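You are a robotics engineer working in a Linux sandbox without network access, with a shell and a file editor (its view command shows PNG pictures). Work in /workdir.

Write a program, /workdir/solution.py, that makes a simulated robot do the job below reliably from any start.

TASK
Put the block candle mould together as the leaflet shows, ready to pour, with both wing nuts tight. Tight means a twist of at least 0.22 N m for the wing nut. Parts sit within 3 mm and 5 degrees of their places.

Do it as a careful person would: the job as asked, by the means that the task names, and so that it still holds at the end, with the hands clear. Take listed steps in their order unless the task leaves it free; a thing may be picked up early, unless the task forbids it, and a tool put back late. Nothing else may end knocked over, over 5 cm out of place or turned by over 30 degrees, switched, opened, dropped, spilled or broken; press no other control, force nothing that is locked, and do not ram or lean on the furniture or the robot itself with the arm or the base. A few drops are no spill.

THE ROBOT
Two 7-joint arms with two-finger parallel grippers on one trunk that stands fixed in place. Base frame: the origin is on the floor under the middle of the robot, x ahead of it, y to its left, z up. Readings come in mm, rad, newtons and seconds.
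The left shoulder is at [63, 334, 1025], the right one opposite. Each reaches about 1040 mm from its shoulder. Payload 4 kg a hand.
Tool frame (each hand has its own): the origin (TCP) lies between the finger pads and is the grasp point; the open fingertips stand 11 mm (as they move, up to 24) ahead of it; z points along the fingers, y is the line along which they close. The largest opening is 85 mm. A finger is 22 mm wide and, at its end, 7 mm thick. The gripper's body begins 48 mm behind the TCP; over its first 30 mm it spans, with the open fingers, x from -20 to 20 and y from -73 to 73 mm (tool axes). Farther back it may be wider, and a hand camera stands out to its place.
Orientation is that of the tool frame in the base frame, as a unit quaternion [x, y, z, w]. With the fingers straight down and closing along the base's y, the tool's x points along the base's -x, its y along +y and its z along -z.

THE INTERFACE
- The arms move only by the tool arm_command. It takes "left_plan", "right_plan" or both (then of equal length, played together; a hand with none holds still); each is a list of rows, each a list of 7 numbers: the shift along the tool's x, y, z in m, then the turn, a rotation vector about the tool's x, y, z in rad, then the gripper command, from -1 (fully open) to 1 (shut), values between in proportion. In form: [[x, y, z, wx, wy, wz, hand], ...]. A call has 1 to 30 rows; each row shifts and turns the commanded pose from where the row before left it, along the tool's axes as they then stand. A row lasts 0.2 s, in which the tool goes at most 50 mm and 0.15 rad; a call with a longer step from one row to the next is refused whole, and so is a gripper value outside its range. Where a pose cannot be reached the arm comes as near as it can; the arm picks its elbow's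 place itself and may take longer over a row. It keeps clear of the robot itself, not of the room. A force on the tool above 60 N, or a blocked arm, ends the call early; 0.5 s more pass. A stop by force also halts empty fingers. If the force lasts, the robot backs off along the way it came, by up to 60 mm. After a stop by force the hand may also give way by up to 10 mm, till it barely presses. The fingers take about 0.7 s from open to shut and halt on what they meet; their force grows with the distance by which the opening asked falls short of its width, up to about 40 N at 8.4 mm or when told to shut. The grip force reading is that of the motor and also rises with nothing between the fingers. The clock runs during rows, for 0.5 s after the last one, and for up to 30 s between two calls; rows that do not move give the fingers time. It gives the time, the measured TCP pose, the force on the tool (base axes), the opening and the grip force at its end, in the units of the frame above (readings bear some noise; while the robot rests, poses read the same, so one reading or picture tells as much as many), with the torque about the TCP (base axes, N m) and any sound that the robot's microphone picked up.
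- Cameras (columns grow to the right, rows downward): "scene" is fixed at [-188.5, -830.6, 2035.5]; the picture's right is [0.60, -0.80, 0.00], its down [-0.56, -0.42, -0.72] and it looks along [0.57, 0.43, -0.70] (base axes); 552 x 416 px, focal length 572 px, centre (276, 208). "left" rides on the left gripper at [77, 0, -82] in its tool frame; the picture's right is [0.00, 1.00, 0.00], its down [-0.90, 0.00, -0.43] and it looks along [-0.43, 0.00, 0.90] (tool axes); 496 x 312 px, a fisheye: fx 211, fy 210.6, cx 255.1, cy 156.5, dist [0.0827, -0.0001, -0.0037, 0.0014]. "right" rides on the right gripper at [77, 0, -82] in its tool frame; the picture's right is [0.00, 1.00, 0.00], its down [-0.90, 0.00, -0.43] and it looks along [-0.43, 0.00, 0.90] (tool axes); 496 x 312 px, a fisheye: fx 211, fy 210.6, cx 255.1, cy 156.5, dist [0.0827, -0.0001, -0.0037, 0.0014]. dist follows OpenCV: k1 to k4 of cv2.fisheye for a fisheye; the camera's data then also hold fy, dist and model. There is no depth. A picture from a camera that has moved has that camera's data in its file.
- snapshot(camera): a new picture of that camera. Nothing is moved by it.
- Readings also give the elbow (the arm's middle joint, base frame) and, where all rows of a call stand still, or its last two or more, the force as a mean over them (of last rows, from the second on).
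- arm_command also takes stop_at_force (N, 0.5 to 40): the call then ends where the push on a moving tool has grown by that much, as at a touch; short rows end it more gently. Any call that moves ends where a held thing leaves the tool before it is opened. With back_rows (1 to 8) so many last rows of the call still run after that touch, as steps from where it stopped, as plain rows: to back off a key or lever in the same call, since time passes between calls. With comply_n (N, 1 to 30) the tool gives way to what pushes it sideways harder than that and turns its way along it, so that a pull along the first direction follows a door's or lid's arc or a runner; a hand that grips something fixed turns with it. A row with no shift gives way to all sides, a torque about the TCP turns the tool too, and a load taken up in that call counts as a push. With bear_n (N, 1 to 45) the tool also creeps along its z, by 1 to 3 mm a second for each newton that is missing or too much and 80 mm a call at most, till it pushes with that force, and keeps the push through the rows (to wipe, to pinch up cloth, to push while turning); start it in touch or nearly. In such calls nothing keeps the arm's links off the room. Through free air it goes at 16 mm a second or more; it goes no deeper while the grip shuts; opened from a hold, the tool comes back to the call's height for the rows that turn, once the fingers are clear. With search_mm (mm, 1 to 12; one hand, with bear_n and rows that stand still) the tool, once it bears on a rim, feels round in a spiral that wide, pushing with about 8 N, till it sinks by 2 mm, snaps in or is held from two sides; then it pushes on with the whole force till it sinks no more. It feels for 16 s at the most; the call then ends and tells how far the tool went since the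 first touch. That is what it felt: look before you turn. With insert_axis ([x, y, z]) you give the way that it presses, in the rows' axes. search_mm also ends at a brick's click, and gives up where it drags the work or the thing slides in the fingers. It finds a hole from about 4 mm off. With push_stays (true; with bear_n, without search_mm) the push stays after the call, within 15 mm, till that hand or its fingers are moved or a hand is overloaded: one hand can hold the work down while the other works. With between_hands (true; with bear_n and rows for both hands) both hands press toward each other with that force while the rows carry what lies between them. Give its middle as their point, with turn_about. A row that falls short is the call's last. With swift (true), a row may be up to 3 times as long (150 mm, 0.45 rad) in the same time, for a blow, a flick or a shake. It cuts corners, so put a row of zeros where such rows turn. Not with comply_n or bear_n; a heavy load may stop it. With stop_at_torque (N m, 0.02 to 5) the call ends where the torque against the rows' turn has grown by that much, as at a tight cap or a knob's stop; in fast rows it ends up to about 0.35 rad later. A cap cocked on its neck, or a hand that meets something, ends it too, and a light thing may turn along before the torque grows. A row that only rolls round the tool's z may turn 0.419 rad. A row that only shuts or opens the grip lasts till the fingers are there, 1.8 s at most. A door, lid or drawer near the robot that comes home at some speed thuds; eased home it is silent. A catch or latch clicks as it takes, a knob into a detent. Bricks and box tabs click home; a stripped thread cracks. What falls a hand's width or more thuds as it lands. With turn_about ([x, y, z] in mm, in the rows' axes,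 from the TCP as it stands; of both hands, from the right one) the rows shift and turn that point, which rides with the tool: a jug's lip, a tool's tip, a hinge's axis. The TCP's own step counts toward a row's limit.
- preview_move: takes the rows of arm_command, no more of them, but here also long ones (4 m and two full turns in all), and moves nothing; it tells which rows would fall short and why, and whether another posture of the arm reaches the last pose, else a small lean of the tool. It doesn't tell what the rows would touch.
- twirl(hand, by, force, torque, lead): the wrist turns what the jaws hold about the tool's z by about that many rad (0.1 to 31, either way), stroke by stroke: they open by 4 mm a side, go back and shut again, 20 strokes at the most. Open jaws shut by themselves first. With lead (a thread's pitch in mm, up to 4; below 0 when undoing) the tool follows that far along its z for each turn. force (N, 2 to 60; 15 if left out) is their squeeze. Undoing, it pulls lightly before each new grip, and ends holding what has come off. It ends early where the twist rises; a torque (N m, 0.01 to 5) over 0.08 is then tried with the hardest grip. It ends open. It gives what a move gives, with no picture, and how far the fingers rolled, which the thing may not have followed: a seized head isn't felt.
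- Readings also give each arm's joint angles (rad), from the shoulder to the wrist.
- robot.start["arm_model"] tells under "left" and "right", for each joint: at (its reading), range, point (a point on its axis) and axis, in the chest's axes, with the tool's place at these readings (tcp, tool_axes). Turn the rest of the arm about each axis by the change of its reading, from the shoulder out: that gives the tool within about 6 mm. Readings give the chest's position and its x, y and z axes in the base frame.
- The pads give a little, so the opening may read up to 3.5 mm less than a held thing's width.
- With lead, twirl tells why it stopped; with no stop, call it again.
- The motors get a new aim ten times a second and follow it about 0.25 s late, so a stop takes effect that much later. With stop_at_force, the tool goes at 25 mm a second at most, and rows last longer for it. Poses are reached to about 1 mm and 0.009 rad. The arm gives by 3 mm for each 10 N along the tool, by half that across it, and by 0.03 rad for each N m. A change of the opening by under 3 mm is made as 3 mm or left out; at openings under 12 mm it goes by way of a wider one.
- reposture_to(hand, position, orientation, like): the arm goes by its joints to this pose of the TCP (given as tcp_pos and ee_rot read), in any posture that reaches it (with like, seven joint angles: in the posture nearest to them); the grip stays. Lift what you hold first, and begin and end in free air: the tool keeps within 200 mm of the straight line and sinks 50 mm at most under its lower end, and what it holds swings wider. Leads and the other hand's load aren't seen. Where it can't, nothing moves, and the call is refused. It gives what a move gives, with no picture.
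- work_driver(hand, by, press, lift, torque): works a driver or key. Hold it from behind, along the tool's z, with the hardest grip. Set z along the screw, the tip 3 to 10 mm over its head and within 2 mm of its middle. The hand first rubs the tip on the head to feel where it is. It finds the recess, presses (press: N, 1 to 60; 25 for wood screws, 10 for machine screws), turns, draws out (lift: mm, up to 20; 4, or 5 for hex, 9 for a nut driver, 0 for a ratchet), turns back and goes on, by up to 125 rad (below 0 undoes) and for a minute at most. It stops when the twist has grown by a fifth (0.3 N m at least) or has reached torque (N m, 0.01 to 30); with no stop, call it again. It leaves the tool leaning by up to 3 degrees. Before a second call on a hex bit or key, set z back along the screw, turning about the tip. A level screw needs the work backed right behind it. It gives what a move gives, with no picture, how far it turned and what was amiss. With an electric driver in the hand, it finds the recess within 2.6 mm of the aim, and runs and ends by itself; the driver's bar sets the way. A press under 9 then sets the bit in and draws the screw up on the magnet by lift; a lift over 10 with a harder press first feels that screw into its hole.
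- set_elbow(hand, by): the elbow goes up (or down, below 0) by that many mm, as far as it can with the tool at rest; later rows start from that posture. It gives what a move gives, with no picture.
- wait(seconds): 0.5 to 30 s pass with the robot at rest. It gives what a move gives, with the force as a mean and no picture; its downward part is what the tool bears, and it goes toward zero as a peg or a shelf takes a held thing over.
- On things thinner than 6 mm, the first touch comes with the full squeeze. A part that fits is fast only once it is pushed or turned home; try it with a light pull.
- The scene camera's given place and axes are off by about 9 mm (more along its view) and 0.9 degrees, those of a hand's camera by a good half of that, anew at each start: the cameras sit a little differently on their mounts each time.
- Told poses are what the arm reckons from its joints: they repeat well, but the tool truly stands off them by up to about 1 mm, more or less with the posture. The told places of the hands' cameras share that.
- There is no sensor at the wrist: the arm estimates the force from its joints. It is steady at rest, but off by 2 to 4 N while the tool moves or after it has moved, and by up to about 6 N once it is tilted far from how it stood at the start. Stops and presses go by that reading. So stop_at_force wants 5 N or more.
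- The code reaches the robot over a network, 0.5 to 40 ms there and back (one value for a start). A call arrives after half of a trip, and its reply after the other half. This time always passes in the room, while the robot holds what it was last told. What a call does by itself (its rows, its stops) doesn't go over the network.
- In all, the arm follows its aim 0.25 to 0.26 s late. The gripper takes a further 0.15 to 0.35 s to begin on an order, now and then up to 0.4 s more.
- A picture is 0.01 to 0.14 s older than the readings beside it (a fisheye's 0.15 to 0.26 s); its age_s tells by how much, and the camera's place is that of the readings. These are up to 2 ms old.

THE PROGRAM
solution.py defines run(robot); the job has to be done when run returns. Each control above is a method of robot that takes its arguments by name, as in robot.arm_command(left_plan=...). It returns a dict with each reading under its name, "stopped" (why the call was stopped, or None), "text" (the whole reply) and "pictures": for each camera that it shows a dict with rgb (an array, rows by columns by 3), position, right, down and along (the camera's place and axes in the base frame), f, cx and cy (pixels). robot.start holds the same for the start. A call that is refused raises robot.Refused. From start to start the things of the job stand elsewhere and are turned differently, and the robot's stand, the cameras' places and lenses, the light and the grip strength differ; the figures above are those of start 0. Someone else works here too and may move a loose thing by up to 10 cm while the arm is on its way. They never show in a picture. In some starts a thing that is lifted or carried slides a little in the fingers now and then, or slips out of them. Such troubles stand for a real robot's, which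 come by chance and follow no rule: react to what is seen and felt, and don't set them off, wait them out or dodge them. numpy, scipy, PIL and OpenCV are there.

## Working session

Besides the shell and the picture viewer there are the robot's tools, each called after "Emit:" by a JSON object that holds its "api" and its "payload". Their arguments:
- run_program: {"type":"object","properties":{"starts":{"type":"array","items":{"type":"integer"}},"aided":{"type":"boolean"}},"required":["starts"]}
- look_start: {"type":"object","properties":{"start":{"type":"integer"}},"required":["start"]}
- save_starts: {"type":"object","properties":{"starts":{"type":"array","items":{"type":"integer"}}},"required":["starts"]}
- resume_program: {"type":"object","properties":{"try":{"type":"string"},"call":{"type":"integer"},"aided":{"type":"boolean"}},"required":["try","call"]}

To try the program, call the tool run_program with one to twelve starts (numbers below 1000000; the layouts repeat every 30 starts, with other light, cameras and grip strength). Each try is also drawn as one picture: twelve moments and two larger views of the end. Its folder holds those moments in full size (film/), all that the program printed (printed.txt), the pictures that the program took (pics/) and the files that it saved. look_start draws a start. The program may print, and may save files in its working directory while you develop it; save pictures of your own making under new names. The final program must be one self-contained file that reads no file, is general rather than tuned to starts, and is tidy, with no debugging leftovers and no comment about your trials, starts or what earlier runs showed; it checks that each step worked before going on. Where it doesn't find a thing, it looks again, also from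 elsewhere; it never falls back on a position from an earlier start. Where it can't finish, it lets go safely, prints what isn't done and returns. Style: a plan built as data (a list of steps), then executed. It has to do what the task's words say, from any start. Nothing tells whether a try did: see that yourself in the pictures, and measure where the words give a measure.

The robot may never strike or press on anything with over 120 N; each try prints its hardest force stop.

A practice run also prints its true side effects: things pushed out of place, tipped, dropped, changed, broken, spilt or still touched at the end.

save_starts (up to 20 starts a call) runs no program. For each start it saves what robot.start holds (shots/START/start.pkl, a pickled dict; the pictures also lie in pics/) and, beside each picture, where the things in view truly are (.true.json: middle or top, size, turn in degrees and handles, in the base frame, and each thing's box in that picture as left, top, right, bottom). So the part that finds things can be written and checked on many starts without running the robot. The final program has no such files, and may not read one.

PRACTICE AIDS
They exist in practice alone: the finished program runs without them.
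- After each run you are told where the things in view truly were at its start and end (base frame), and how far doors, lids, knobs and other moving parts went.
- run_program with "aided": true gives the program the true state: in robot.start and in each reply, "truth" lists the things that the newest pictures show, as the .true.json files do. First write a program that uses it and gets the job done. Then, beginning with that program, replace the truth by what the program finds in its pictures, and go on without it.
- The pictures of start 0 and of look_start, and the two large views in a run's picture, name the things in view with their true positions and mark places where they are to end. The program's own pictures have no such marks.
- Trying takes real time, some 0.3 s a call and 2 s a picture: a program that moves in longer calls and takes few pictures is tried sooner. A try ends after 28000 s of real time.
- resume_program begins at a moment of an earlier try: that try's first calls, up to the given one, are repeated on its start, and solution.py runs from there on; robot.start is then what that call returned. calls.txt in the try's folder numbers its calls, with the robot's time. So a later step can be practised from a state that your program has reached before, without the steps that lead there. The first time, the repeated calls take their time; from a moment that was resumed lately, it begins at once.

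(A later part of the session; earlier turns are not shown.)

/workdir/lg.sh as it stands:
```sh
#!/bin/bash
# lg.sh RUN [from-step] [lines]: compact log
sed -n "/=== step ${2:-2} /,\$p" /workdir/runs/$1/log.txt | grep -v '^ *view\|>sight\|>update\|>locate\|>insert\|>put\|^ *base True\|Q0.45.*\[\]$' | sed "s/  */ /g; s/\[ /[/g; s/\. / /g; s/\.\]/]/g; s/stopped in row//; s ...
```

Emit:
{"api": "run_program", "payload": {"starts": [1,2,3,5,6,8,9,10,14,18], "aided": true}}

```text
start 1: the program ran to its end; ended at 1034 s after 722 calls; force stops 0; side effects: none; picture: runs/025_start1/film.png
truly, at the start (base frame, mm): mould base middle [612.0, -222.0, 967.0], turned -79.0 degrees; mould seal middle [637.0, -79.0, 906.0], turned -93.0 degrees; mould half middle [665.0, 23.0, 945.0], turned -100.0 degrees; mould half middle [672.0, 144.0, 945.0], turned 91.0 degrees; wide clamp band middle [536.0, -67.0, 907.0], turned -98.0 degrees; narrow clamp band middle [573.0, 58.0, 907.0], turned -89.0 degrees; mould bridge middle [582.0, -466.0, 921.0], turned -111.0 degrees; wick pin middle [730.0, -470.0, 968.0], turned -111.0 degrees; filling funnel middle [698.0, -554.0, 963.0], turned -111.0 degrees; wing nut middle [659.0, -447.0, 918.0], turned -119.0 degrees; wing nut middle [627.0, -532.0, 918.0], turned -103.0 degrees; leaflet middle [820.0, 89.0, 1033.0], turned -87.0 degrees; fittings rack middle [647.0, -491.0, 922.0], turned -111.0 degrees
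truly, at the end (base frame, mm): mould base middle [611.0, -222.0, 967.0], turned -79.0 degrees; mould seal middle [612.0, -223.0, 922.0], turned -78.0 degrees; mould half middle [614.0, -236.0, 965.0], turned -79.0 degrees; mould half middle [608.0, -208.0, 965.0], turned 101.0 degrees; wide clamp band middle [611.0, -222.0, 955.0], turned -79.0 degrees; narrow clamp band middle [611.0, -222.0, 989.0], turned -79.0 degrees; mould bridge middle [611.0, -222.0, 1015.0], turned -78.0 degrees; wick pin middle [612.0, -223.0, 980.0], turned -99.0 degrees; filling funnel middle [614.0, -235.0, 1040.0], turned -70.0 degrees; wing nut middle [623.0, -279.0, 1031.0], turned 150.0 degrees; wing nut middle [600.0, -165.0, 1031.0], turned -32.0 degrees; fittings rack middle [647.0, -492.0, 922.0], turned -111.0 degrees
truly, parts that move: top black chest drawer slides from 0 (shut) to 353 (open) mm: 0 at the start, 0 to 0 on the way, 0 at the end; second black chest drawer slides from 0 (shut) to 353 (open) mm: 0 at the start, 0 to 0 on the way, 0 at the end
The mould is ready to pour.

start 2: the program ran to its end; ended at 624 s after 447 calls; force stops 0; side effects: none; picture: runs/025_start2/film.png
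truly, at the start (base frame, mm): mould base middle [696.0, -237.0, 967.0], turned -80.0 degrees; mould seal middle [555.0, -159.0, 906.0], turned -88.0 degrees; mould half middle [650.0, 65.0, 945.0], turned -110.0 degrees; mould half middle [649.0, 165.0, 945.0], turned 74.0 degrees; wide clamp band middle [565.0, -32.0, 907.0], turned -89.0 degrees; narrow clamp band middle [563.0, 122.0, 907.0], turned -65.0 degrees; mould bridge middle [542.0, -478.0, 921.0], turned -92.0 degrees; wick pin middle [683.0, -434.0, 968.0], turned -92.0 degrees; filling funnel middle [680.0, -524.0, 963.0], turned -92.0 degrees; wing nut middle [608.0, -436.0, 918.0], turned -100.0 degrees; wing nut middle [605.0, -526.0, 918.0], turned -84.0 degrees; fittings rack middle [612.0, -481.0, 922.0], turned -92.0 degrees
truly, at the end (base frame, mm): mould base middle [684.0, -239.0, 967.0], turned -82.0 degrees; mould seal middle [685.0, -239.0, 922.0], turned -82.0 degrees; mould half middle [686.0, -254.0, 965.0], turned -83.0 degrees; mould half middle [682.0, -225.0, 965.0], turned 98.0 degrees; wide clamp band middle [684.0, -239.0, 955.0], turned -82.0 degrees; narrow clamp band middle [684.0, -239.0, 989.0], turned -83.0 degrees; mould bridge middle [685.0, -240.0, 1015.0], turned -82.0 degrees; wick pin middle [683.0, -434.0, 968.0], turned -92.0 degrees; filling funnel middle [680.0, -524.0, 963.0], turned -92.0 degrees; wing nut middle [608.0, -436.0, 918.0], turned -100.0 degrees; wing nut middle [605.0, -526.0, 918.0], turned -84.0 degrees; fittings rack middle [612.0, -481.0, 922.0], turned -92.0 degrees
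truly, parts that move: top black chest drawer slides from 0 (shut) to 353 (open) mm: 0 at the start, 0 to 0 on the way, 0 at the end; second black chest drawer slides from 0 (shut) to 353 (open) mm: 0 at the start, 0 to 0 on the way, 0 at the end
Stopped, as the bridge can't be found. Not done: lay the bridge on the studs; screw the first wing nut tight; screw the second wing nut tight; push the wick pin in; set the funnel in

start 3: the program ran to its end; ended at 1035 s after 710 calls; force stops 0; side effects: none; picture: runs/025_start3/film.png
truly, at the start (base frame, mm): mould base middle [646.0, -240.0, 967.0], turned -89.0 degrees; mould seal middle [678.0, -69.0, 906.0], turned -97.0 degrees; mould half middle [656.0, 66.0, 945.0], turned -61.0 degrees; mould half middle [662.0, 150.0, 945.0], turned 115.0 degrees; wide clamp band middle [561.0, -98.0, 907.0], turned -123.0 degrees; narrow clamp band middle [569.0, 11.0, 907.0], turned -63.0 degrees; mould bridge middle [598.0, -482.0, 921.0], turned -103.0 degrees; wick pin middle [745.0, -466.0, 968.0], turned -103.0 degrees; filling funnel middle [725.0, -553.0, 963.0], turned -103.0 degrees; wing nut middle [671.0, -453.0, 918.0], turned -111.0 degrees; wing nut middle [651.0, -541.0, 918.0], turned -95.0 degrees
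truly, at the end (base frame, mm): mould base middle [645.0, -240.0, 967.0], turned -89.0 degrees; mould seal middle [646.0, -240.0, 922.0], turned -89.0 degrees; mould half middle [645.0, -254.0, 965.0], turned -89.0 degrees; mould half middle [645.0, -225.0, 965.0], turned 91.0 degrees; wide clamp band middle [645.0, -239.0, 955.0], turned -89.0 degrees; narrow clamp band middle [645.0, -239.0, 989.0], turned -90.0 degrees; mould bridge middle [646.0, -241.0, 1015.0], turned -89.0 degrees; wick pin middle [646.0, -240.0, 980.0], turned -106.0 degrees; filling funnel middle [646.0, -253.0, 1040.0], turned -71.0 degrees; wing nut middle [645.0, -182.0, 1031.0], turned -43.0 degrees; wing nut middle [646.0, -298.0, 1031.0], turned -34.0 degrees; fittings rack middle [666.0, -498.0, 922.0], turned -103.0 degrees
truly, parts that move: top black chest drawer slides from 0 (shut) to 353 (open) mm: 0 at the start, 0 to 0 on the way, 0 at the end; second black chest drawer slides from 0 (shut) to 353 (open) mm: 0 at the start, 0 to 0 on the way, 0 at the end
The mould is ready to pour.

start 5: the program ran to its end; ended at 609 s after 474 calls; force stops 0; side effects: none; picture: runs/025_start5/film.png
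truly, at the start (base frame, mm): mould base middle [660.0, -236.0, 967.0], turned -83.0 degrees; mould seal middle [615.0, -81.0, 906.0], turned -90.0 degrees; mould half middle [635.0, 72.0, 945.0], turned -81.0 degrees; mould half middle [667.0, 129.0, 945.0], turned 116.0 degrees; wide clamp band middle [540.0, -43.0, 907.0], turned -83.0 degrees; narrow clamp band middle [532.0, 91.0, 907.0], turned -84.0 degrees; mould bridge middle [649.0, -453.0, 921.0], turned -92.0 degrees; wick pin middle [790.0, -407.0, 968.0], turned -92.0 degrees; filling funnel middle [787.0, -497.0, 963.0], turned -92.0 degrees; wing nut middle [715.0, -410.0, 918.0], turned -100.0 degrees; wing nut middle [712.0, -500.0, 918.0], turned -84.0 degrees; fittings rack middle [719.0, -455.0, 922.0], turned -92.0 degrees; leaflet middle [832.0, 82.0, 1033.0], turned -90.0 degrees
truly, at the end (base frame, mm): mould base middle [660.0, -236.0, 967.0], turned -83.0 degrees; mould seal middle [660.0, -237.0, 922.0], turned -83.0 degrees; mould half middle [661.0, -251.0, 965.0], turned -84.0 degrees; mould half middle [658.0, -222.0, 965.0], turned 96.0 degrees; wide clamp band middle [659.0, -236.0, 955.0], turned -83.0 degrees; narrow clamp band middle [660.0, -237.0, 989.0], turned -83.0 degrees; mould bridge middle [660.0, -236.0, 1015.0], turned -83.0 degrees; wick pin middle [790.0, -407.0, 968.0], turned -92.0 degrees; filling funnel middle [787.0, -497.0, 963.0], turned -92.0 degrees; wing nut middle [715.0, -410.0, 918.0], turned -100.0 degrees; wing nut middle [712.0, -500.0, 918.0], turned -84.0 degrees; fittings rack middle [719.0, -455.0, 922.0], turned -92.0 degrees
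truly, parts that move: top black chest drawer slides from 0 (shut) to 353 (open) mm: 0 at the start, 0 to 0 on the way, 0 at the end; second black chest drawer slides from 0 (shut) to 353 (open) mm: 0 at the start, 0 to 0 on the way, 0 at the end
Stopped, as there is no room to take the bridge. Not done: lay the bridge on the studs; screw the first wing nut tight; screw the second wing nut tight; push the wick pin in; set the funnel in

start 6: the program ran to its end; ended at 1015 s after 694 calls; force stops 0; side effects: none; picture: runs/025_start6/film.png
truly, at the start (base frame, mm): mould base middle [625.0, -223.0, 967.0], turned -89.0 degrees; mould seal middle [640.0, -73.0, 906.0], turned -89.0 degrees; mould half middle [639.0, 52.0, 945.0], turned -83.0 degrees; mould half middle [560.0, 163.0, 945.0], turned 75.0 degrees; wide clamp band middle [566.0, -76.0, 907.0], turned -80.0 degrees; narrow clamp band middle [556.0, 86.0, 907.0], turned -109.0 degrees; mould bridge middle [562.0, -452.0, 921.0], turned -97.0 degrees; wick pin middle [707.0, -420.0, 968.0], turned -97.0 degrees; filling funnel middle [696.0, -509.0, 963.0], turned -97.0 degrees; wing nut middle [632.0, -415.0, 918.0], turned -105.0 degrees; wing nut middle [621.0, -505.0, 918.0], turned -89.0 degrees; fittings rack middle [632.0, -460.0, 922.0], turned -97.0 degrees
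truly, at the end (base frame, mm): mould base middle [625.0, -223.0, 967.0], turned -89.0 degrees; mould seal middle [625.0, -223.0, 922.0], turned -90.0 degrees; mould half middle [625.0, -238.0, 965.0], turned -89.0 degrees; mould half middle [624.0, -209.0, 965.0], turned 91.0 degrees; wide clamp band middle [624.0, -224.0, 955.0], turned -89.0 degrees; narrow clamp band middle [624.0, -224.0, 989.0], turned -89.0 degrees; mould bridge middle [624.0, -223.0, 1015.0], turned -89.0 degrees; wick pin middle [625.0, -223.0, 980.0], turned -97.0 degrees; filling funnel middle [625.0, -237.0, 1040.0], turned -63.0 degrees; wing nut middle [624.0, -165.0, 1031.0], turned 167.0 degrees; wing nut middle [625.0, -281.0, 1031.0], turned -32.0 degrees; fittings rack middle [631.0, -460.0, 922.0], turned -97.0 degrees
truly, parts that move: top black chest drawer slides from 0 (shut) to 353 (open) mm: 0 at the start, 0 to 0 on the way, 0 at the end; second black chest drawer slides from 0 (shut) to 353 (open) mm: 0 at the start, 0 to 0 on the way, 0 at the end
The mould is ready to pour.

start 8: the program ran to its end; ended at 274 s after 215 calls; force stops 0; side effects: none; picture: runs/025_start8/film.png
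truly, at the start (base frame, mm): mould base middle [637.0, -226.0, 967.0], turned -87.0 degrees; mould seal middle [655.0, -58.0, 906.0], turned -91.0 degrees; mould half middle [655.0, 53.0, 945.0], turned -71.0 degrees; mould half middle [641.0, 155.0, 945.0], turned 121.0 degrees; wide clamp band middle [570.0, -74.0, 907.0], turned -102.0 degrees; narrow clamp band middle [559.0, 58.0, 907.0], turned -51.0 degrees; mould bridge middle [565.0, -502.0, 921.0], turned -81.0 degrees; wick pin middle [695.0, -431.0, 968.0], turned -81.0 degrees; filling funnel middle [709.0, -519.0, 963.0], turned -81.0 degrees; wing nut middle [622.0, -447.0, 918.0], turned -89.0 degrees; wing nut middle [636.0, -536.0, 918.0], turned -73.0 degrees; fittings rack middle [634.0, -491.0, 922.0], turned -81.0 degrees; leaflet middle [808.0, 94.0, 1033.0], turned -88.0 degrees
truly, at the end (base frame, mm): mould base middle [637.0, -226.0, 967.0], turned -87.0 degrees; mould seal middle [637.0, -226.0, 922.0], turned -88.0 degrees; mould half middle [629.0, -229.0, 977.0], turned -79.0 degrees; mould half middle [641.0, 155.0, 945.0], turned 121.0 degrees; wide clamp band middle [570.0, -74.0, 907.0], turned -102.0 degrees; narrow clamp band middle [559.0, 58.0, 907.0], turned -51.0 degrees; mould bridge middle [565.0, -502.0, 921.0], turned -81.0 degrees; wick pin middle [695.0, -431.0, 968.0], turned -81.0 degrees; filling funnel middle [709.0, -519.0, 963.0], turned -81.0 degrees; wing nut middle [622.0, -447.0, 918.0], turned -89.0 degrees; wing nut middle [636.0, -536.0, 918.0], turned -73.0 degrees; fittings rack middle [634.0, -491.0, 922.0], turned -81.0 degrees
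truly, parts that move: top black chest drawer slides from 0 (shut) to 353 (open) mm: 0 at the start, 0 to 0 on the way, 0 at the end; second black chest drawer slides from 0 (shut) to 353 (open) mm: 0 at the start, 0 to 0 on the way, 0 at the end
Stopped, as the half can't be found. Not done: stand the first half in the seal; stand the second half in the seal; slide the wide band on; slide the narrow band on; have the studs within reach; lay the bridge on the studs; screw the first wing nut tight; screw the second wing nut tight; push the wick pin in; set the funnel in

start 9: the program ran to its end; ended at 507 s after 409 calls; force stops 0; side effects: none; picture: runs/025_start9/film.png
truly, at the start (base frame, mm): mould base middle [644.0, -229.0, 967.0], turned -89.0 degrees; mould seal middle [658.0, -45.0, 906.0], turned -78.0 degrees; mould half middle [665.0, 67.0, 945.0], turned -92.0 degrees; mould half middle [584.0, 155.0, 945.0], turned 79.0 degrees; wide clamp band middle [559.0, -61.0, 907.0], turned -116.0 degrees; narrow clamp band middle [539.0, 45.0, 907.0], turned -94.0 degrees; mould bridge middle [587.0, -489.0, 921.0], turned -95.0 degrees; wick pin middle [730.0, -451.0, 968.0], turned -95.0 degrees; filling funnel middle [723.0, -540.0, 963.0], turned -95.0 degrees; wing nut middle [656.0, -449.0, 918.0], turned -103.0 degrees; wing nut middle [648.0, -539.0, 918.0], turned -87.0 degrees; fittings rack middle [657.0, -494.0, 922.0], turned -95.0 degrees
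truly, at the end (base frame, mm): mould base middle [644.0, -229.0, 967.0], turned -89.0 degrees; mould seal middle [644.0, -229.0, 922.0], turned -89.0 degrees; mould half middle [644.0, -244.0, 965.0], turned -89.0 degrees; mould half middle [620.0, -217.0, 974.0], turned 90.0 degrees; wide clamp band middle [559.0, -61.0, 907.0], turned -116.0 degrees; narrow clamp band middle [539.0, 45.0, 907.0], turned -94.0 degrees; mould bridge middle [587.0, -489.0, 921.0], turned -95.0 degrees; wick pin middle [730.0, -451.0, 968.0], turned -95.0 degrees; filling funnel middle [723.0, -540.0, 963.0], turned -95.0 degrees; wing nut middle [656.0, -449.0, 918.0], turned -103.0 degrees; wing nut middle [648.0, -539.0, 918.0], turned -87.0 degrees; fittings rack middle [657.0, -494.0, 922.0], turned -95.0 degrees
truly, parts that move: top black chest drawer slides from 0 (shut) to 353 (open) mm: 0 at the start, 0 to 0 on the way, 0 at the end; second black chest drawer slides from 0 (shut) to 353 (open) mm: 0 at the start, 0 to 0 on the way, 0 at the end
Stopped, as the half can't be found. Not done: stand the second half in the seal; slide the wide band on; slide the narrow band on; have the studs within reach; lay the bridge on the studs; screw the first wing nut tight; screw the second wing nut tight; push the wick pin in; set the funnel in

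start 10: the program ran to its end; ended at 1017 s after 683 calls; force stops 0; side effects: none; picture: runs/025_start10/film.png
truly, at the start (base frame, mm): mould base middle [627.0, -198.0, 967.0], turned -89.0 degrees; mould seal middle [684.0, -16.0, 906.0], turned -81.0 degrees; mould half middle [685.0, 82.0, 945.0], turned -91.0 degrees; mould half middle [662.0, 142.0, 945.0], turned 77.0 degrees; wide clamp band middle [567.0, -15.0, 907.0], turned -78.0 degrees; narrow clamp band middle [549.0, 115.0, 907.0], turned -100.0 degrees; mould bridge middle [591.0, -403.0, 921.0], turned -92.0 degrees; wick pin middle [732.0, -358.0, 968.0], turned -92.0 degrees; filling funnel middle [730.0, -447.0, 963.0], turned -92.0 degrees; wing nut middle [657.0, -360.0, 918.0], turned -100.0 degrees; wing nut middle [655.0, -450.0, 918.0], turned -84.0 degrees; fittings rack middle [661.0, -405.0, 922.0], turned -92.0 degrees
truly, at the end (base frame, mm): mould base middle [627.0, -198.0, 967.0], turned -89.0 degrees; mould seal middle [627.0, -198.0, 922.0], turned -89.0 degrees; mould half middle [627.0, -212.0, 965.0], turned -89.0 degrees; mould half middle [627.0, -184.0, 965.0], turned 91.0 degrees; wide clamp band middle [627.0, -198.0, 955.0], turned -89.0 degrees; narrow clamp band middle [627.0, -198.0, 989.0], turned -88.0 degrees; mould bridge middle [627.0, -198.0, 1015.0], turned -89.0 degrees; wick pin middle [627.0, -198.0, 980.0], turned -90.0 degrees; filling funnel middle [627.0, -211.0, 1040.0], turned -90.0 degrees; wing nut middle [626.0, -140.0, 1031.0], turned -165.0 degrees; wing nut middle [628.0, -256.0, 1031.0], turned -38.0 degrees; fittings rack middle [661.0, -405.0, 922.0], turned -92.0 degrees
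truly, parts that move: top black chest drawer slides from 0 (shut) to 353 (open) mm: 0 at the start, 0 to 0 on the way, 0 at the end; second black chest drawer slides from 0 (shut) to 353 (open) mm: 0 at the start, 0 to 0 on the way, 0 at the end
The mould is ready to pour.

start 14: the program ran to its end; ended at 955 s after 620 calls; force stops 0; side effects: none; picture: runs/025_start14/film.png
truly, at the start (base frame, mm): mould base middle [623.0, -217.0, 967.0], turned -76.0 degrees; mould seal middle [639.0, -21.0, 906.0], turned -97.0 degrees; mould half middle [640.0, 59.0, 945.0], turned -95.0 degrees; mould half middle [674.0, 127.0, 945.0], turned 94.0 degrees; wide clamp band middle [547.0, -26.0, 907.0], turned -103.0 degrees; narrow clamp band middle [549.0, 78.0, 907.0], turned -106.0 degrees; mould bridge middle [581.0, -459.0, 921.0], turned -88.0 degrees; wick pin middle [719.0, -405.0, 968.0], turned -88.0 degrees; filling funnel middle [722.0, -495.0, 963.0], turned -88.0 degrees; wing nut middle [644.0, -412.0, 918.0], turned -96.0 degrees; wing nut middle [647.0, -502.0, 918.0], turned -80.0 degrees
truly, at the end (base frame, mm): mould base middle [623.0, -217.0, 967.0], turned -76.0 degrees; mould seal middle [624.0, -216.0, 922.0], turned 104.0 degrees; mould half middle [626.0, -230.0, 965.0], turned -76.0 degrees; mould half middle [619.0, -202.0, 965.0], turned 104.0 degrees; wide clamp band middle [623.0, -216.0, 955.0], turned -76.0 degrees; narrow clamp band middle [623.0, -216.0, 989.0], turned -76.0 degrees; mould bridge middle [624.0, -216.0, 1015.0], turned -76.0 degrees; wick pin middle [624.0, -216.0, 980.0], turned -76.0 degrees; filling funnel middle [627.0, -229.0, 1040.0], turned -75.0 degrees; wing nut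 middle [637.0, -273.0, 1031.0], turned 151.0 degrees; wing nut middle [609.0, -160.0, 1031.0], turned -31.0 degrees; fittings rack middle [651.0, -457.0, 922.0], turned -88.0 degrees
truly, parts that move: top black chest drawer slides from 0 (shut) to 353 (open) mm: 0 at the start, 0 to 0 on the way, 0 at the end; second black chest drawer slides from 0 (shut) to 353 (open) mm: 0 at the start, 0 to 0 on the way, 0 at the end
The mould is ready to pour.

start 18: the program ran to its end; ended at 842 s after 578 calls; force stops 0; side effects: none; picture: runs/025_start18/film.png
truly, at the start (base frame, mm): mould base middle [653.0, -236.0, 967.0], turned -71.0 degrees; mould seal middle [658.0, -20.0, 906.0], turned -94.0 degrees; mould half middle [651.0, 46.0, 945.0], turned -92.0 degrees; mould half middle [679.0, 144.0, 945.0], turned 74.0 degrees; wide clamp band middle [564.0, -12.0, 907.0], turned -78.0 degrees; narrow clamp band middle [548.0, 118.0, 907.0], turned -71.0 degrees; mould bridge middle [589.0, -475.0, 921.0], turned -107.0 degrees; wick pin middle [736.0, -467.0, 968.0], turned -107.0 degrees; filling funnel middle [711.0, -553.0, 963.0], turned -107.0 degrees; wing nut middle [664.0, -450.0, 918.0], turned -115.0 degrees; wing nut middle [638.0, -537.0, 918.0], turned -99.0 degrees; fittings rack middle [656.0, -495.0, 922.0], turned -107.0 degrees; leaflet middle [824.0, 90.0, 1033.0], turned -90.0 degrees
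truly, at the end (base frame, mm): mould base middle [653.0, -236.0, 967.0], turned -71.0 degrees; mould seal middle [653.0, -236.0, 922.0], turned 109.0 degrees; mould half middle [657.0, -250.0, 965.0], turned -71.0 degrees; mould half middle [648.0, -223.0, 965.0], turned 109.0 degrees; wide clamp band middle [653.0, -236.0, 955.0], turned -71.0 degrees; narrow clamp band middle [653.0, -236.0, 989.0], turned -70.0 degrees; mould bridge middle [653.0, -236.0, 1015.0], turned -71.0 degrees; wick pin middle [736.0, -467.0, 968.0], turned -107.0 degrees; filling funnel middle [711.0, -553.0, 963.0], turned -107.0 degrees; wing nut middle [642.0, -443.0, 914.0], turned -91.0 degrees; wing nut middle [634.0, -182.0, 1031.0], turned -11.0 degrees; fittings rack middle [656.0, -495.0, 922.0], turned -107.0 degrees
truly, parts that move: top black chest drawer slides from 0 (shut) to 353 (open) mm: 0 at the start, 0 to 0 on the way, 0 at the end; second black chest drawer slides from 0 (shut) to 353 (open) mm: 0 at the start, 0 to 0 on the way, 0 at the end
Stopped, as the nut can't be brought to its place. Not done: screw the second wing nut tight; push the wick pin in; set the funnel in
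```

```bash
cd /workdir; grep -h SLIP runs/025_*/log.txt | sed 's/.* w \([0-9.]*\) stopped in row/w \1 row/' ; for s in 1 2 3 5 6 8 9 10 14 18; do echo "== $s: $(./lg.sh 025_start$s 2 900 | awk '/=== step/{s=$3} />aim/{a[s]++} />take/{t[s]++} /F6/{f[s]++} /Slipped/{p[s]++} END{for(i=2;i<=12;i++) if (a[i]>1||t[i]>1||f[i]||p[i]) printf "%d:t%d,a%d,f%d,s%d ", i,t[i],a[i],f[i],p[i]}')"; done; ./lg.sh 025_start8 3 26 | grep -v '= False$\|= True$'; ./lg.sh 025_start9 4 60 | grep -v '= False$\|= True$\|play F6' | head -32
```

```text
w 0.0 row 8 (right hand): the held  [] SLIP half moved [-1. -0. 89.]
w 0.0 row 5 (right hand): the held  [] SLIP half moved [-1.  1. 58.]
w 2.4 row 12 (right hand): the held ['heard: thud'] SLIP nut moved [ -1.   1. 129.]
w 13.3 row 1 (right hand): the held  [] SLIP bridge moved [ 11. 217. 102.]
w 54.8 row 9 (right hand): the held  [] SLIP seal moved [ -0.  -2. 100.]
w 0.0 row 4 (right hand): the held  [] SLIP half moved [ -13. -292.   66.]
== 1: 4:t1,a1,f1,s0 5:t1,a2,f4,s0 8:t1,a4,f11,s0 10:t1,a1,f1,s0 
== 2: 5:t1,a1,f1,s0 6:t1,a1,f1,s0 7:t4,a0,f0,s0 8:t1,a2,f1,s0 
== 3: 8:t1,a2,f3,s0 9:t1,a1,f1,s0 12:t1,a4,f13,s0 
== 5: 5:t1,a1,f1,s0 6:t1,a2,f2,s0 8:t1,a2,f5,s2 
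== 6: 2:t2,a2,f0,s2 4:t1,a1,f1,s0 11:t1,a2,f5,s0 12:t2,a2,f1,s0 
== 8: 3:t1,a2,f8,s1 
== 9: 3:t1,a4,f9,s0 4:t1,a3,f8,s0 
== 10: 4:t3,a3,f0,s4 8:t1,a2,f4,s0 9:t1,a1,f1,s0 11:t1,a1,f1,s0 12:t1,a2,f1,s0 
== 14: 5:t1,a1,f1,s0 8:t1,a2,f1,s0 9:t1,a1,f1,s0 12:t1,a1,f1,s0 
== 18: 3:t1,a2,f1,s0 5:t1,a2,f1,s0 6:t1,a1,f1,s0 8:t1,a2,f8,s0 9:t1,a1,f1,s0 10:t15,a1,f0,s2 
 === step 3 call 77 t126.9
 >take half lean25 c7.0 [call 77 t126.9]
 at [649.15 67.07 900 -71.5 0 ] TRUE [650.36 66.47 900 -71 ] tilt 0
 = True [648.95 66.79 900 -71.41 0 ] w 2.7 TRUE [650.36 66.47 900 -71 ] tilt 0
 >aim half lean25 c7.0 [call 88 t140.2]
 load [636.64 -229.49 1054.34 -87.59 0.19] m0.81 inhand [21.44 -8.45 105.34] TRUE [637.5 -230.76 1054 -88 ] tilt 0
 load [638.13 -228.02 934.93 -87.02 0.42] m0.68 inhand [21.46 -11.38 106.67] TRUE [636.25 -229.77 936 -87 ] tilt 0
 load [635.83 -228.94 935.89 -87 0.14] m0.63 inhand [21.51 -11.41 106.55] TRUE [633.25 -229.77 937 -87 ] tilt 0
 >lower half lean25 c7.0 [call 102 t159.1]
 play F6} [626.3 -247.4 1033.5] yaw3 f [2.8, -0.7, 0.0] T -0.03 w 2.7  7 the force
 >aim half lean25 c7.0 [call 112 t170.4]
 load [636.72 -229 1054.94 -87.02 0.24] m0.76 inhand [21.56 -11.58 106.36] TRUE [634.25 -229.77 1056 -87 ] tilt 0
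 load [635.59 -229.41 936.59 -87.5 0.26] m0.70 inhand [21.55 -11.77 106.2 ] TRUE [633.5 -229.76 937 -88 ] tilt 0
 >lower half lean25 c7.0 [call 119 t180.0]
 play F6} [624.1 -246.9 1040.5] yaw3 f [0.2, 0.6, 0.7] T -0.11 w 2.7  4 the force
 play F6} [626 -247.6 1033.5] yaw3 f [2.1, 0.7, 3.0] T -0.2 w 2.7  8 the force
 play F6} [625.9 -246.9 1033.6] yaw3 f [1.8, -0.6, 0.3] T -0.06 w 2.7  6 the force
 play F6} [624.5 -246.7 1033.9] yaw3 f [3.5, -2.0, 2.5] T 0.04 w 2.7  5 the force
 play F6} [624.8 -247 1033.6] yaw3 f [1.9, -0.3, 2.3] T 0.09 w 2.3  5 the force
 play F6} [624.9 -248.1 1033.9] yaw3 f [3.5, -0.9, 1.3] T 0.01 w 2.3  5 the force
 play F6} [626.1 -247.7 1033.9] yaw3 f [1.0, -0.8, 0.8] T 0.03 w 2.3  6 the force
 === step 4 call 227 t304.8
 >take half lean25 c13.8 [call 227 t304.8]
 at [581.8 140.94 900 77.31 0 ] TRUE [581.28 141.01 900 79 ] tilt 0
 = True [581.53 141.24 900 77.55 0 ] w 2.7 TRUE [581.28 141.01 900 79 ] tilt 0
 >aim half lean25 c13.8 [call 240 t320.9]
 load [643.21 -225.28 1056.76 90.48 0.41] m0.76 inhand [21.89 7.82 104.74] TRUE [643.25 -225.25 1053 91 ] tilt 1
 load [647.04 -224.49 935.24 91.02 0.66] m0.70 inhand [21.86 11.54 104.4 ] TRUE [644.25 -224.25 932 91 ] tilt 0
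 load [645.92 -225.14 931.84 90.69 0.58] m0.61 inhand [21.79 15.14 107.99] TRUE [639.25 -225.25 932 91 ] tilt 1
 load [646.76 -224.37 931.68 90.55 0.19] m0.59 inhand [21.66 17.68 112.6 ] TRUE [637.25 -224.25 936 91 ] tilt 1
 >aim half lean25 c13.8 [call 270 t356.2]
 load [644.06 -225.43 1057.04 91.05 4.85] m0.71 inhand [22.08 7.8 112.3 ] TRUE [635.25 -225.25 1060 91 ] tilt 1
 load [644.04 -223.4 935.41 90.76 0.09] m0.60 inhand [21.89 7.61 112.32] TRUE [639 -223.25 938 90 ] tilt 4
 load [644.37 -225.31 935.71 90.76 0.09] m0.50 inhand [21.9 7.74 112.32] TRUE [639 -225.25 938 90 ] tilt 4
 >lower half lean25 c13.8 [call 282 t369.7]
 >aim half lean25 c13.8 [call 326 t414.3]
 load [644.42 -224.45 1055.52 90.75 0.42] m0.59 inhand [21.85 7.66 112.22] TRUE [639.25 -224.25 1058 91 ] tilt 4
 load [649.77 -224.46 931.08 90.66 0.11] m0.68 inhand [21.84 13.13 115.91] TRUE [640.25 -224.25 937 91 ] tilt 3
 load [649.19 -225.88 932.23 90.33 0.27] m0.62 inhand [21.85 18.62 119.28] TRUE [634 -226.25 942 90 ] tilt 3
 load [646.06 -225.59 937.15 90.67 0.1 ] m0.59 inhand [21.81 20.39 118.6 ] TRUE [629.25 -226.25 946 91 ] tilt 3
 >lower half lean25 c13.8 [call 339 t428.3]
 >press_half half lean25 c13.8 [call 344 t435.4]
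 >press [call 344 t435.4]
 >inspect half [call 356 t450.0]
 = False [-0.14 0.01 -0.07 -0 -0 1.95] [644.41 -229.3 919.93 92.48 0 ] m0.40 TRUE [620 -231.25 925 90 ] tilt 10
 !! Trouble the half can't be found
 !! Trouble the half can't be found
 >withdraw [call 408 t502.6]
```

```bash
cd /workdir && python3 -c "
import cv2
im=cv2.imread('runs/025_start1/film.png');print(im.shape)
h=im.shape[0];cv2.imwrite('view/a.png',im[int(h*0.52):])"
```

```text
(1000, 1280, 3)
```

View /workdir/view/a.png

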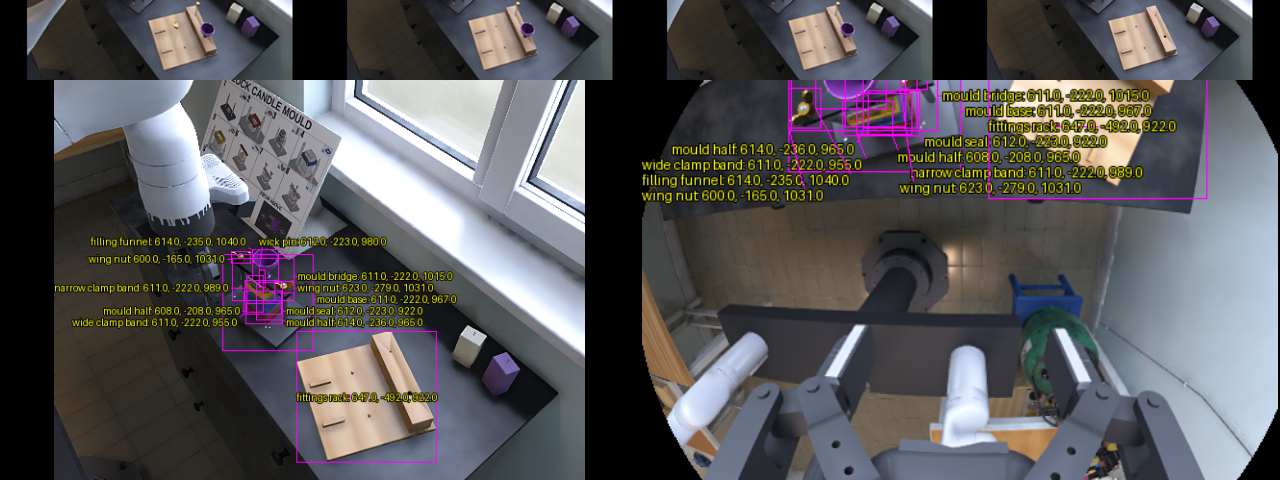

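```bash
cd /workdir && wc -l src/*.py dev/footer.py && cat src/a_geometry.py src/b_shapes.py
```

```text
  110 src/a_geometry.py
  191 src/b_shapes.py
  276 src/c_vision.py
  134 src/d_arm.py
  126 src/e_grips.py
  475 src/f_job.py
  108 dev/footer.py
 1420 total
"""Put the block candle mould together with the right arm and its hand camera.

Lengths are in mm, angles in degrees, and poses are 4 x 4 matrices.  Every part is
described by a model of its edges and solids.  The models are fitted to the pictures,
both where the parts stand and while they are held, and they also decide which grip
has room.  PLAN, at the end of the file, lists the steps in the leaflet's order.
"""
from dataclasses import dataclass, field, replace
from itertools import product
from typing import Callable, Optional

import cv2
import numpy as np
from scipy.spatial.transform import Rotation

TABLE = 900.0


class Trouble(Exception):
    """A step can't be finished."""


class Slipped(Trouble):
    """The part is no longer in the fingers."""


class Blocked(Trouble):
    """A move didn't get through."""


# ---------------------------------------------------------------------- geometry

def frame(x=0.0, y=0.0, z=0.0, yaw=0.0):
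    return twist([x, y, z, 0, 0, yaw])


def twist(six):
    """Pose from a shift and a rotation vector; also takes a list of these."""
    six = np.asarray(six, float)
    pose = np.zeros(six.shape[:-1] + (4, 4))
    pose[..., :3, :3] = Rotation.from_rotvec(six[..., 3:], degrees=True).as_matrix()
    pose[..., :3, 3] = six[..., :3]
    pose[..., 3, 3] = 1
    return pose


def difference(start, end):
    """Shift and rotation vector that lead from one pose to another, in the first one's axes."""
    step = np.linalg.inv(start) @ end
    return np.r_[step[:3, 3], Rotation.from_matrix(step[:3, :3]).as_rotvec(degrees=True)]


def apply(pose, points):
    return np.asarray(points, float) @ np.swapaxes(pose[..., :3, :3], -1, -2) + pose[..., None, :3, 3]


def offset(one, other):
    return np.linalg.norm((one - other)[:3, 3])


def raised(pose, height):
    return frame(z=height) @ pose


def heading(pose):
    return np.degrees(np.arctan2(pose[1, 0], pose[0, 0]))


def tilt(pose):
    return np.degrees(np.arccos(np.clip(pose[2, 2], -1, 1)))


def wrapped(angle, period=360):
    return (angle + period / 2) % period - period / 2


def pointing(yaw, lean):
    """Tool with its fingers down, leaning towards the direction yaw, its camera on that side."""
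    return frame(yaw=yaw) @ twist([0, 0, 0, 0, -lean, 0]) @ np.diag([1.0, -1.0, -1.0, 1.0])


def box(x0, x1, y0, y1, z0, z1):
    return np.sort(np.array([[x0, y0, z0], [x1, y1, z1]], float), axis=0)


def skin(boxes, spacing):
    """Points on the faces of some boxes."""
    points = []
    for low, high in boxes:
        axes = [np.linspace(a, b, int(np.ceil((b - a) / spacing)) + 1) for a, b in zip(low, high)]
        grid = np.stack(np.meshgrid(*axes), -1).reshape(-1, 3)
        points.append(grid[((grid == low) | (grid == high)).any(1)])
    return np.vstack(points)


def distance(points, boxes, limit=20):
    """Least distance between any of the points and any of the boxes, up to a limit."""
    points = points[((points > boxes.min((0, 1)) - limit) & (points < boxes.max((0, 1)) + limit)).all(1)]
    outside = np.maximum(boxes[:, :1] - points, points - boxes[:, 1:]).clip(0)
    return np.sqrt((outside ** 2).sum(2).min(initial=limit ** 2))


def screened(points, eye, boxes):
    """Which of the points are hidden from the eye by the boxes."""
    ray = eye - points
    ray[np.abs(ray) < 1e-9] = 1e-9
    a, b = (boxes[:, :1] + 0.15 - points) / ray, (boxes[:, 1:] - 0.15 - points) / ray
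    enter, leave = np.minimum(a, b).max(2), np.maximum(a, b).min(2)
    return ((leave > enter.clip(0)) & (enter < 1)).any(0)


# ------------------------------------------------------------------------ shapes
# An edge is a set of rows (x, y, z, and the edge's direction there).  A shape's origin
# is at its foot, and its x runs along the line of the two rods when it is in place.

ROD = 58.0       # from the middle of the base to each rod
POUR = 13.3      # from the middle of the bridge to the hole for the funnel
ROUND = 1        # the period of a round shape


def line(*corners, spacing=3.0):
    rows = []
    for a, b in zip(np.array(corners[:-1], float), np.array(corners[1:], float)):
        length = np.linalg.norm(b - a)
        count = int(np.clip(round(length / spacing), 1, 24))
        along = 0.06 + 0.88 * (np.arange(count)[:, None] + 0.5) / count
        rows.append(np.hstack([a + (b - a) * along, np.tile((b - a) / length, (count, 1))]))
    return np.vstack(rows)


def oblong(x, y, z, spacing=3.0):
    return line((x, y, z), (-x, y, z), (-x, -y, z), (x, -y, z), (x, y, z), spacing=spacing)


def bracket(x, y, z):
    return line((0, y, z), (x, y, z), (x, -y, z), (0, -y, z))


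def circle(x, radius, z):
    angle = np.linspace(0, 2 * np.pi, int(np.clip(3 * radius, 8, 40)), endpoint=False)
    cos, sin, zero = np.cos(angle), np.sin(angle), 0 * angle
    return np.stack([x + radius * cos, radius * sin, z + zero, -sin, cos, zero], 1)


def walls(x, y, wall, z0, z1, x0=None):
    """The four walls of a ring, or the three of a half that begins at x0."""
    start = -x if x0 is None else x0
    ends = [box(k * x, k * (x - wall), -y, y, z0, z1) for k in ((1, -1) if x0 is None else (1,))]
    return ends + [box(start, x, k * y, k * (y - wall), z0, z1) for k in (1, -1)]


def column(x, radius, z0, z1):
    wide, narrow = 0.92 * radius, 0.39 * radius
    return [box(x - wide, x + wide, -narrow, narrow, z0, z1), box(x - narrow, x + narrow, -wide, wide, z0, z1),
            box(x - 0.7 * radius, x + 0.7 * radius, -0.7 * radius, 0.7 * radius, z0, z1)]


def red(r, g, b):
    return (r - np.maximum(g, b)) / (r + 25)


def blue(r, g, b):
    return (b - r) / (b + 25)


def yellow(r, g, b):
    return (np.minimum(r, g) - b - 0.7 * np.abs(r - g)) / (g + 25)


def purple(r, g, b):
    return (np.minimum(r, b) - g) / (b + 25)


def pale(r, g, b):
    return np.sqrt(np.minimum(np.minimum(r, g), b) / 255)


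def dark(r, g, b):
    return 1 - r / 255


@dataclass
class Shape:
    edges: list              # sharp edges
    solids: list             # boxes that fill it
    paint: Callable          # how strongly a pixel has its colour
    inside: list             # points that show this colour from above ...
    outside: list            # ... and points beside them that don't
    contrast: float          # least difference in paint between the two
    period: float = 180      # it looks the same after this turn
    posts: tuple = ()        # upright cylinders (x, radius, foot, top) that show an outline
    cell: float = 1.5        # step of the search for it

    def __post_init__(self):
        self.edges, self.inside, self.outside = (np.vstack(rows) for rows in (self.edges, self.inside, self.outside))
        self.solids = np.array(self.solids)

    def outline(self, eye):
        """The sharp edges, and the sides of the posts as they are seen from the eye."""
        rows = [self.edges]
        for x, radius, foot, top in self.posts:
            bearing = np.arctan2(eye[1], eye[0] - x)
            spread = np.arccos(min(radius / np.hypot(eye[1], eye[0] - x), 0.99))
            for angle in (bearing - spread, bearing + spread):
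                side = x + radius * np.cos(angle), radius * np.sin(angle)
                rows.append(line((*side, foot), (*side, top), spacing=5))
        return np.vstack(rows)

    def joined(self, other, pose, landmark):
        """This shape with another fixed on it; a landmark is the colour pattern by which both are found."""
        corners = apply(pose, [list(product(*solid.T)) for solid in other.solids])
        edges = np.hstack([apply(pose, other.edges[:, :3]), other.edges[:, 3:] @ pose[:3, :3].T])
        both = replace(self, edges=[self.edges, edges],
                       solids=[*self.solids, *np.stack([corners.min(1), corners.max(1)], 1)])
        if landmark:
            both.paint, both.contrast = other.paint, other.contrast / 2
            both.inside, both.outside = apply(pose, other.inside[:, :3]), apply(pose, other.outside[:, :3])
        return both


def base_shape():
    rods = (-ROD, ROD)
    return Shape(
        edges=[oblong(85, 55, 15.5, 7), oblong(18.2, 13.2, 32), oblong(19.7, 14.7, 29.6), oblong(19.7, 14.7, 16),
               oblong(4.75, 4.75, 32), *(circle(x, 6, 110) for x in rods)],
        solids=[box(-85, 85, -55, 55, 0, 15.5), box(-19.7, 19.7, -14.7, 14.7, 0, 29.6),
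                box(-18.2, 18.2, -13.2, 13.2, 0, 32),
                *(b for x in rods for b in column(x, 6, 0, 110) + column(x, 3, 110, 133))],
        posts=[p for x in rods for p in ((x, 6, 16, 110), (x, 3, 110, 132))],
        paint=pale, contrast=0.15,
        inside=[oblong(16, 11, 32, 6), *(circle(x, 1.5, 132) for x in rods)],
        outside=[oblong(25, 20, 32, 8), *(circle(x, 9, 132)[::3] for x in rods)])


def seal_shape():
    return Shape(edges=[oblong(32, 27, z) for z in (0, 11.6)] + [oblong(20.5, 15.5, z) for z in (0, 4)],
                 solids=walls(32, 27, 2.8, 0, 11.6) + walls(32, 27, 11.5, 0, 4), paint=red, contrast=0.15,
                 inside=[oblong(29, 24, 8, 6), oblong(24, 19, 8, 8)], outside=[oblong(37, 32, 8, 7), oblong(15, 10, 8, 6)])


def half_shape():
    edges, solids, foot = [bracket(20.2, 15.2, 0), bracket(20.2, 15.2, 90)], [], 0
    for x, y, top in ((28.5, 23.5, 27.2), (26, 21, 61), (23, 18, 89.5)):
        edges += [bracket(x, y, foot), bracket(x, y, top)]
        edges += [line((a, k * b, foot), (a, k * b, top), spacing=6)
                  for a, b in ((x, y), (0, y), (0, 15.2)) for k in (1, -1)]
        solids += walls(x, y, y - 15.2, 0, top, x0=0)
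        foot = top + 0.9
    return Shape(edges, solids, paint=pale, contrast=0.1, period=360, cell=1.0,
                 inside=[bracket(21.6, 16.6, 90)], outside=[bracket(17.6, 12.6, 90), bracket(25.6, 20.6, 90)[::2]])


def band_shape(x, y, paint):
    return Shape(edges=[oblong(x - k, y - k, z) for k in (0, 4) for z in (0, 14)], solids=walls(x, y, 4, 0, 14),
                 paint=paint, contrast=0.12, inside=[oblong(x - 2, y - 2, 13, 5)],
                 outside=[oblong(x + 6, y + 6, 13, 8), oblong(x - 11, y - 11, 13, 8)])


def bridge_shape():
    return Shape(
        edges=[oblong(72, 12, 10, 4), oblong(72, 12, 0, 6), circle(-ROD, 3.6, 10), circle(ROD, 3.6, 10),
               circle(0, 1.85, 10), circle(POUR, 4.5, 10)],
        solids=[box(-72, 72, -12, 12, 0, 10)], paint=dark, contrast=0.15, period=360,
        inside=[oblong(68, 8, 10, 8)], outside=[oblong(78, 18, 10, 8)])


def nut_shape():
    wing = ((5.5, 10), (13, 21), (16, 21), (18, 18), (17.5, 13), (7, 3))
    return Shape(
        edges=[circle(0, 6.8, 10), circle(0, 3, 10), circle(0, 7, 0),
               *(line(*((k * x, y, z) for x, z in wing)) for k in (1, -1) for y in (1.5, -1.5))],
        solids=column(0, 7, 0, 10) + [box(k * a, k * b, -1.5, 1.5, z0, z1) for k in (1, -1)
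                                      for a, b, z0, z1 in ((7, 10, 6, 12), (10, 13, 9, 16.5), (13, 16.5, 12.5, 20.5))],
        posts=[(0, 7, 0, 10)], paint=yellow, contrast=0.04, cell=1.0,
        inside=[circle(0, 5.5, 9), *(line((k * 8, 0, 10), (k * 17, 0, 18), spacing=1.5) for k in (1, -1))],
        outside=[circle(0, 12, 9)[np.abs(circle(0, 12, 9)[:, 1]) > 6]])


def pin_shape():
    return Shape(edges=[circle(0, 5.3, 112.5), circle(0, 5.5, 97), circle(0, 1.3, 0.5)],
                 solids=column(0, 5.5, 97, 112.5) + column(0, 1.4, 0.5, 97), posts=[(0, 5.5, 97, 112), (0, 1.5, 0, 97)],
                 paint=yellow, contrast=0.08, period=ROUND, cell=1.0,
                 inside=[circle(0, 3.5, 110), circle(0, 3.5, 102)], outside=[circle(0, 12, 106)])


def funnel_shape():
    return Shape(edges=[circle(0, 22, 67), circle(0, 22, 57), circle(0, 6, 15), circle(0, 4, 0)],
                 solids=column(0, 22, 57, 67) + column(0, 13, 46, 57) + column(0, 4, 0, 46), posts=[(0, 4, 0, 35)],
                 paint=purple, contrast=0.1, period=ROUND,
                 inside=[circle(0, 19, 66), circle(0, 10, 66)], outside=[circle(0, 26, 66)])


def leaflet_shape():
    def across(x, z):
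        return x, 0.51 * z, z
    return Shape(edges=[line(across(-210, 130), across(-210, 2), across(210, 2), across(210, 130), spacing=10)],
                 solids=[box(-210, 210, 0.51 * z + 5, 190, z, z + 10) for z in range(0, 270, 10)],
                 paint=pale, contrast=0.1, period=360, cell=3.0,
                 inside=[line(across(-204, 60), across(-204, 8), across(204, 8), across(204, 60), spacing=25)],
                 outside=[line((-220, 30, 60), (-220, -10, 8), (220, -10, 8), (220, 30, 60), spacing=25)])
```

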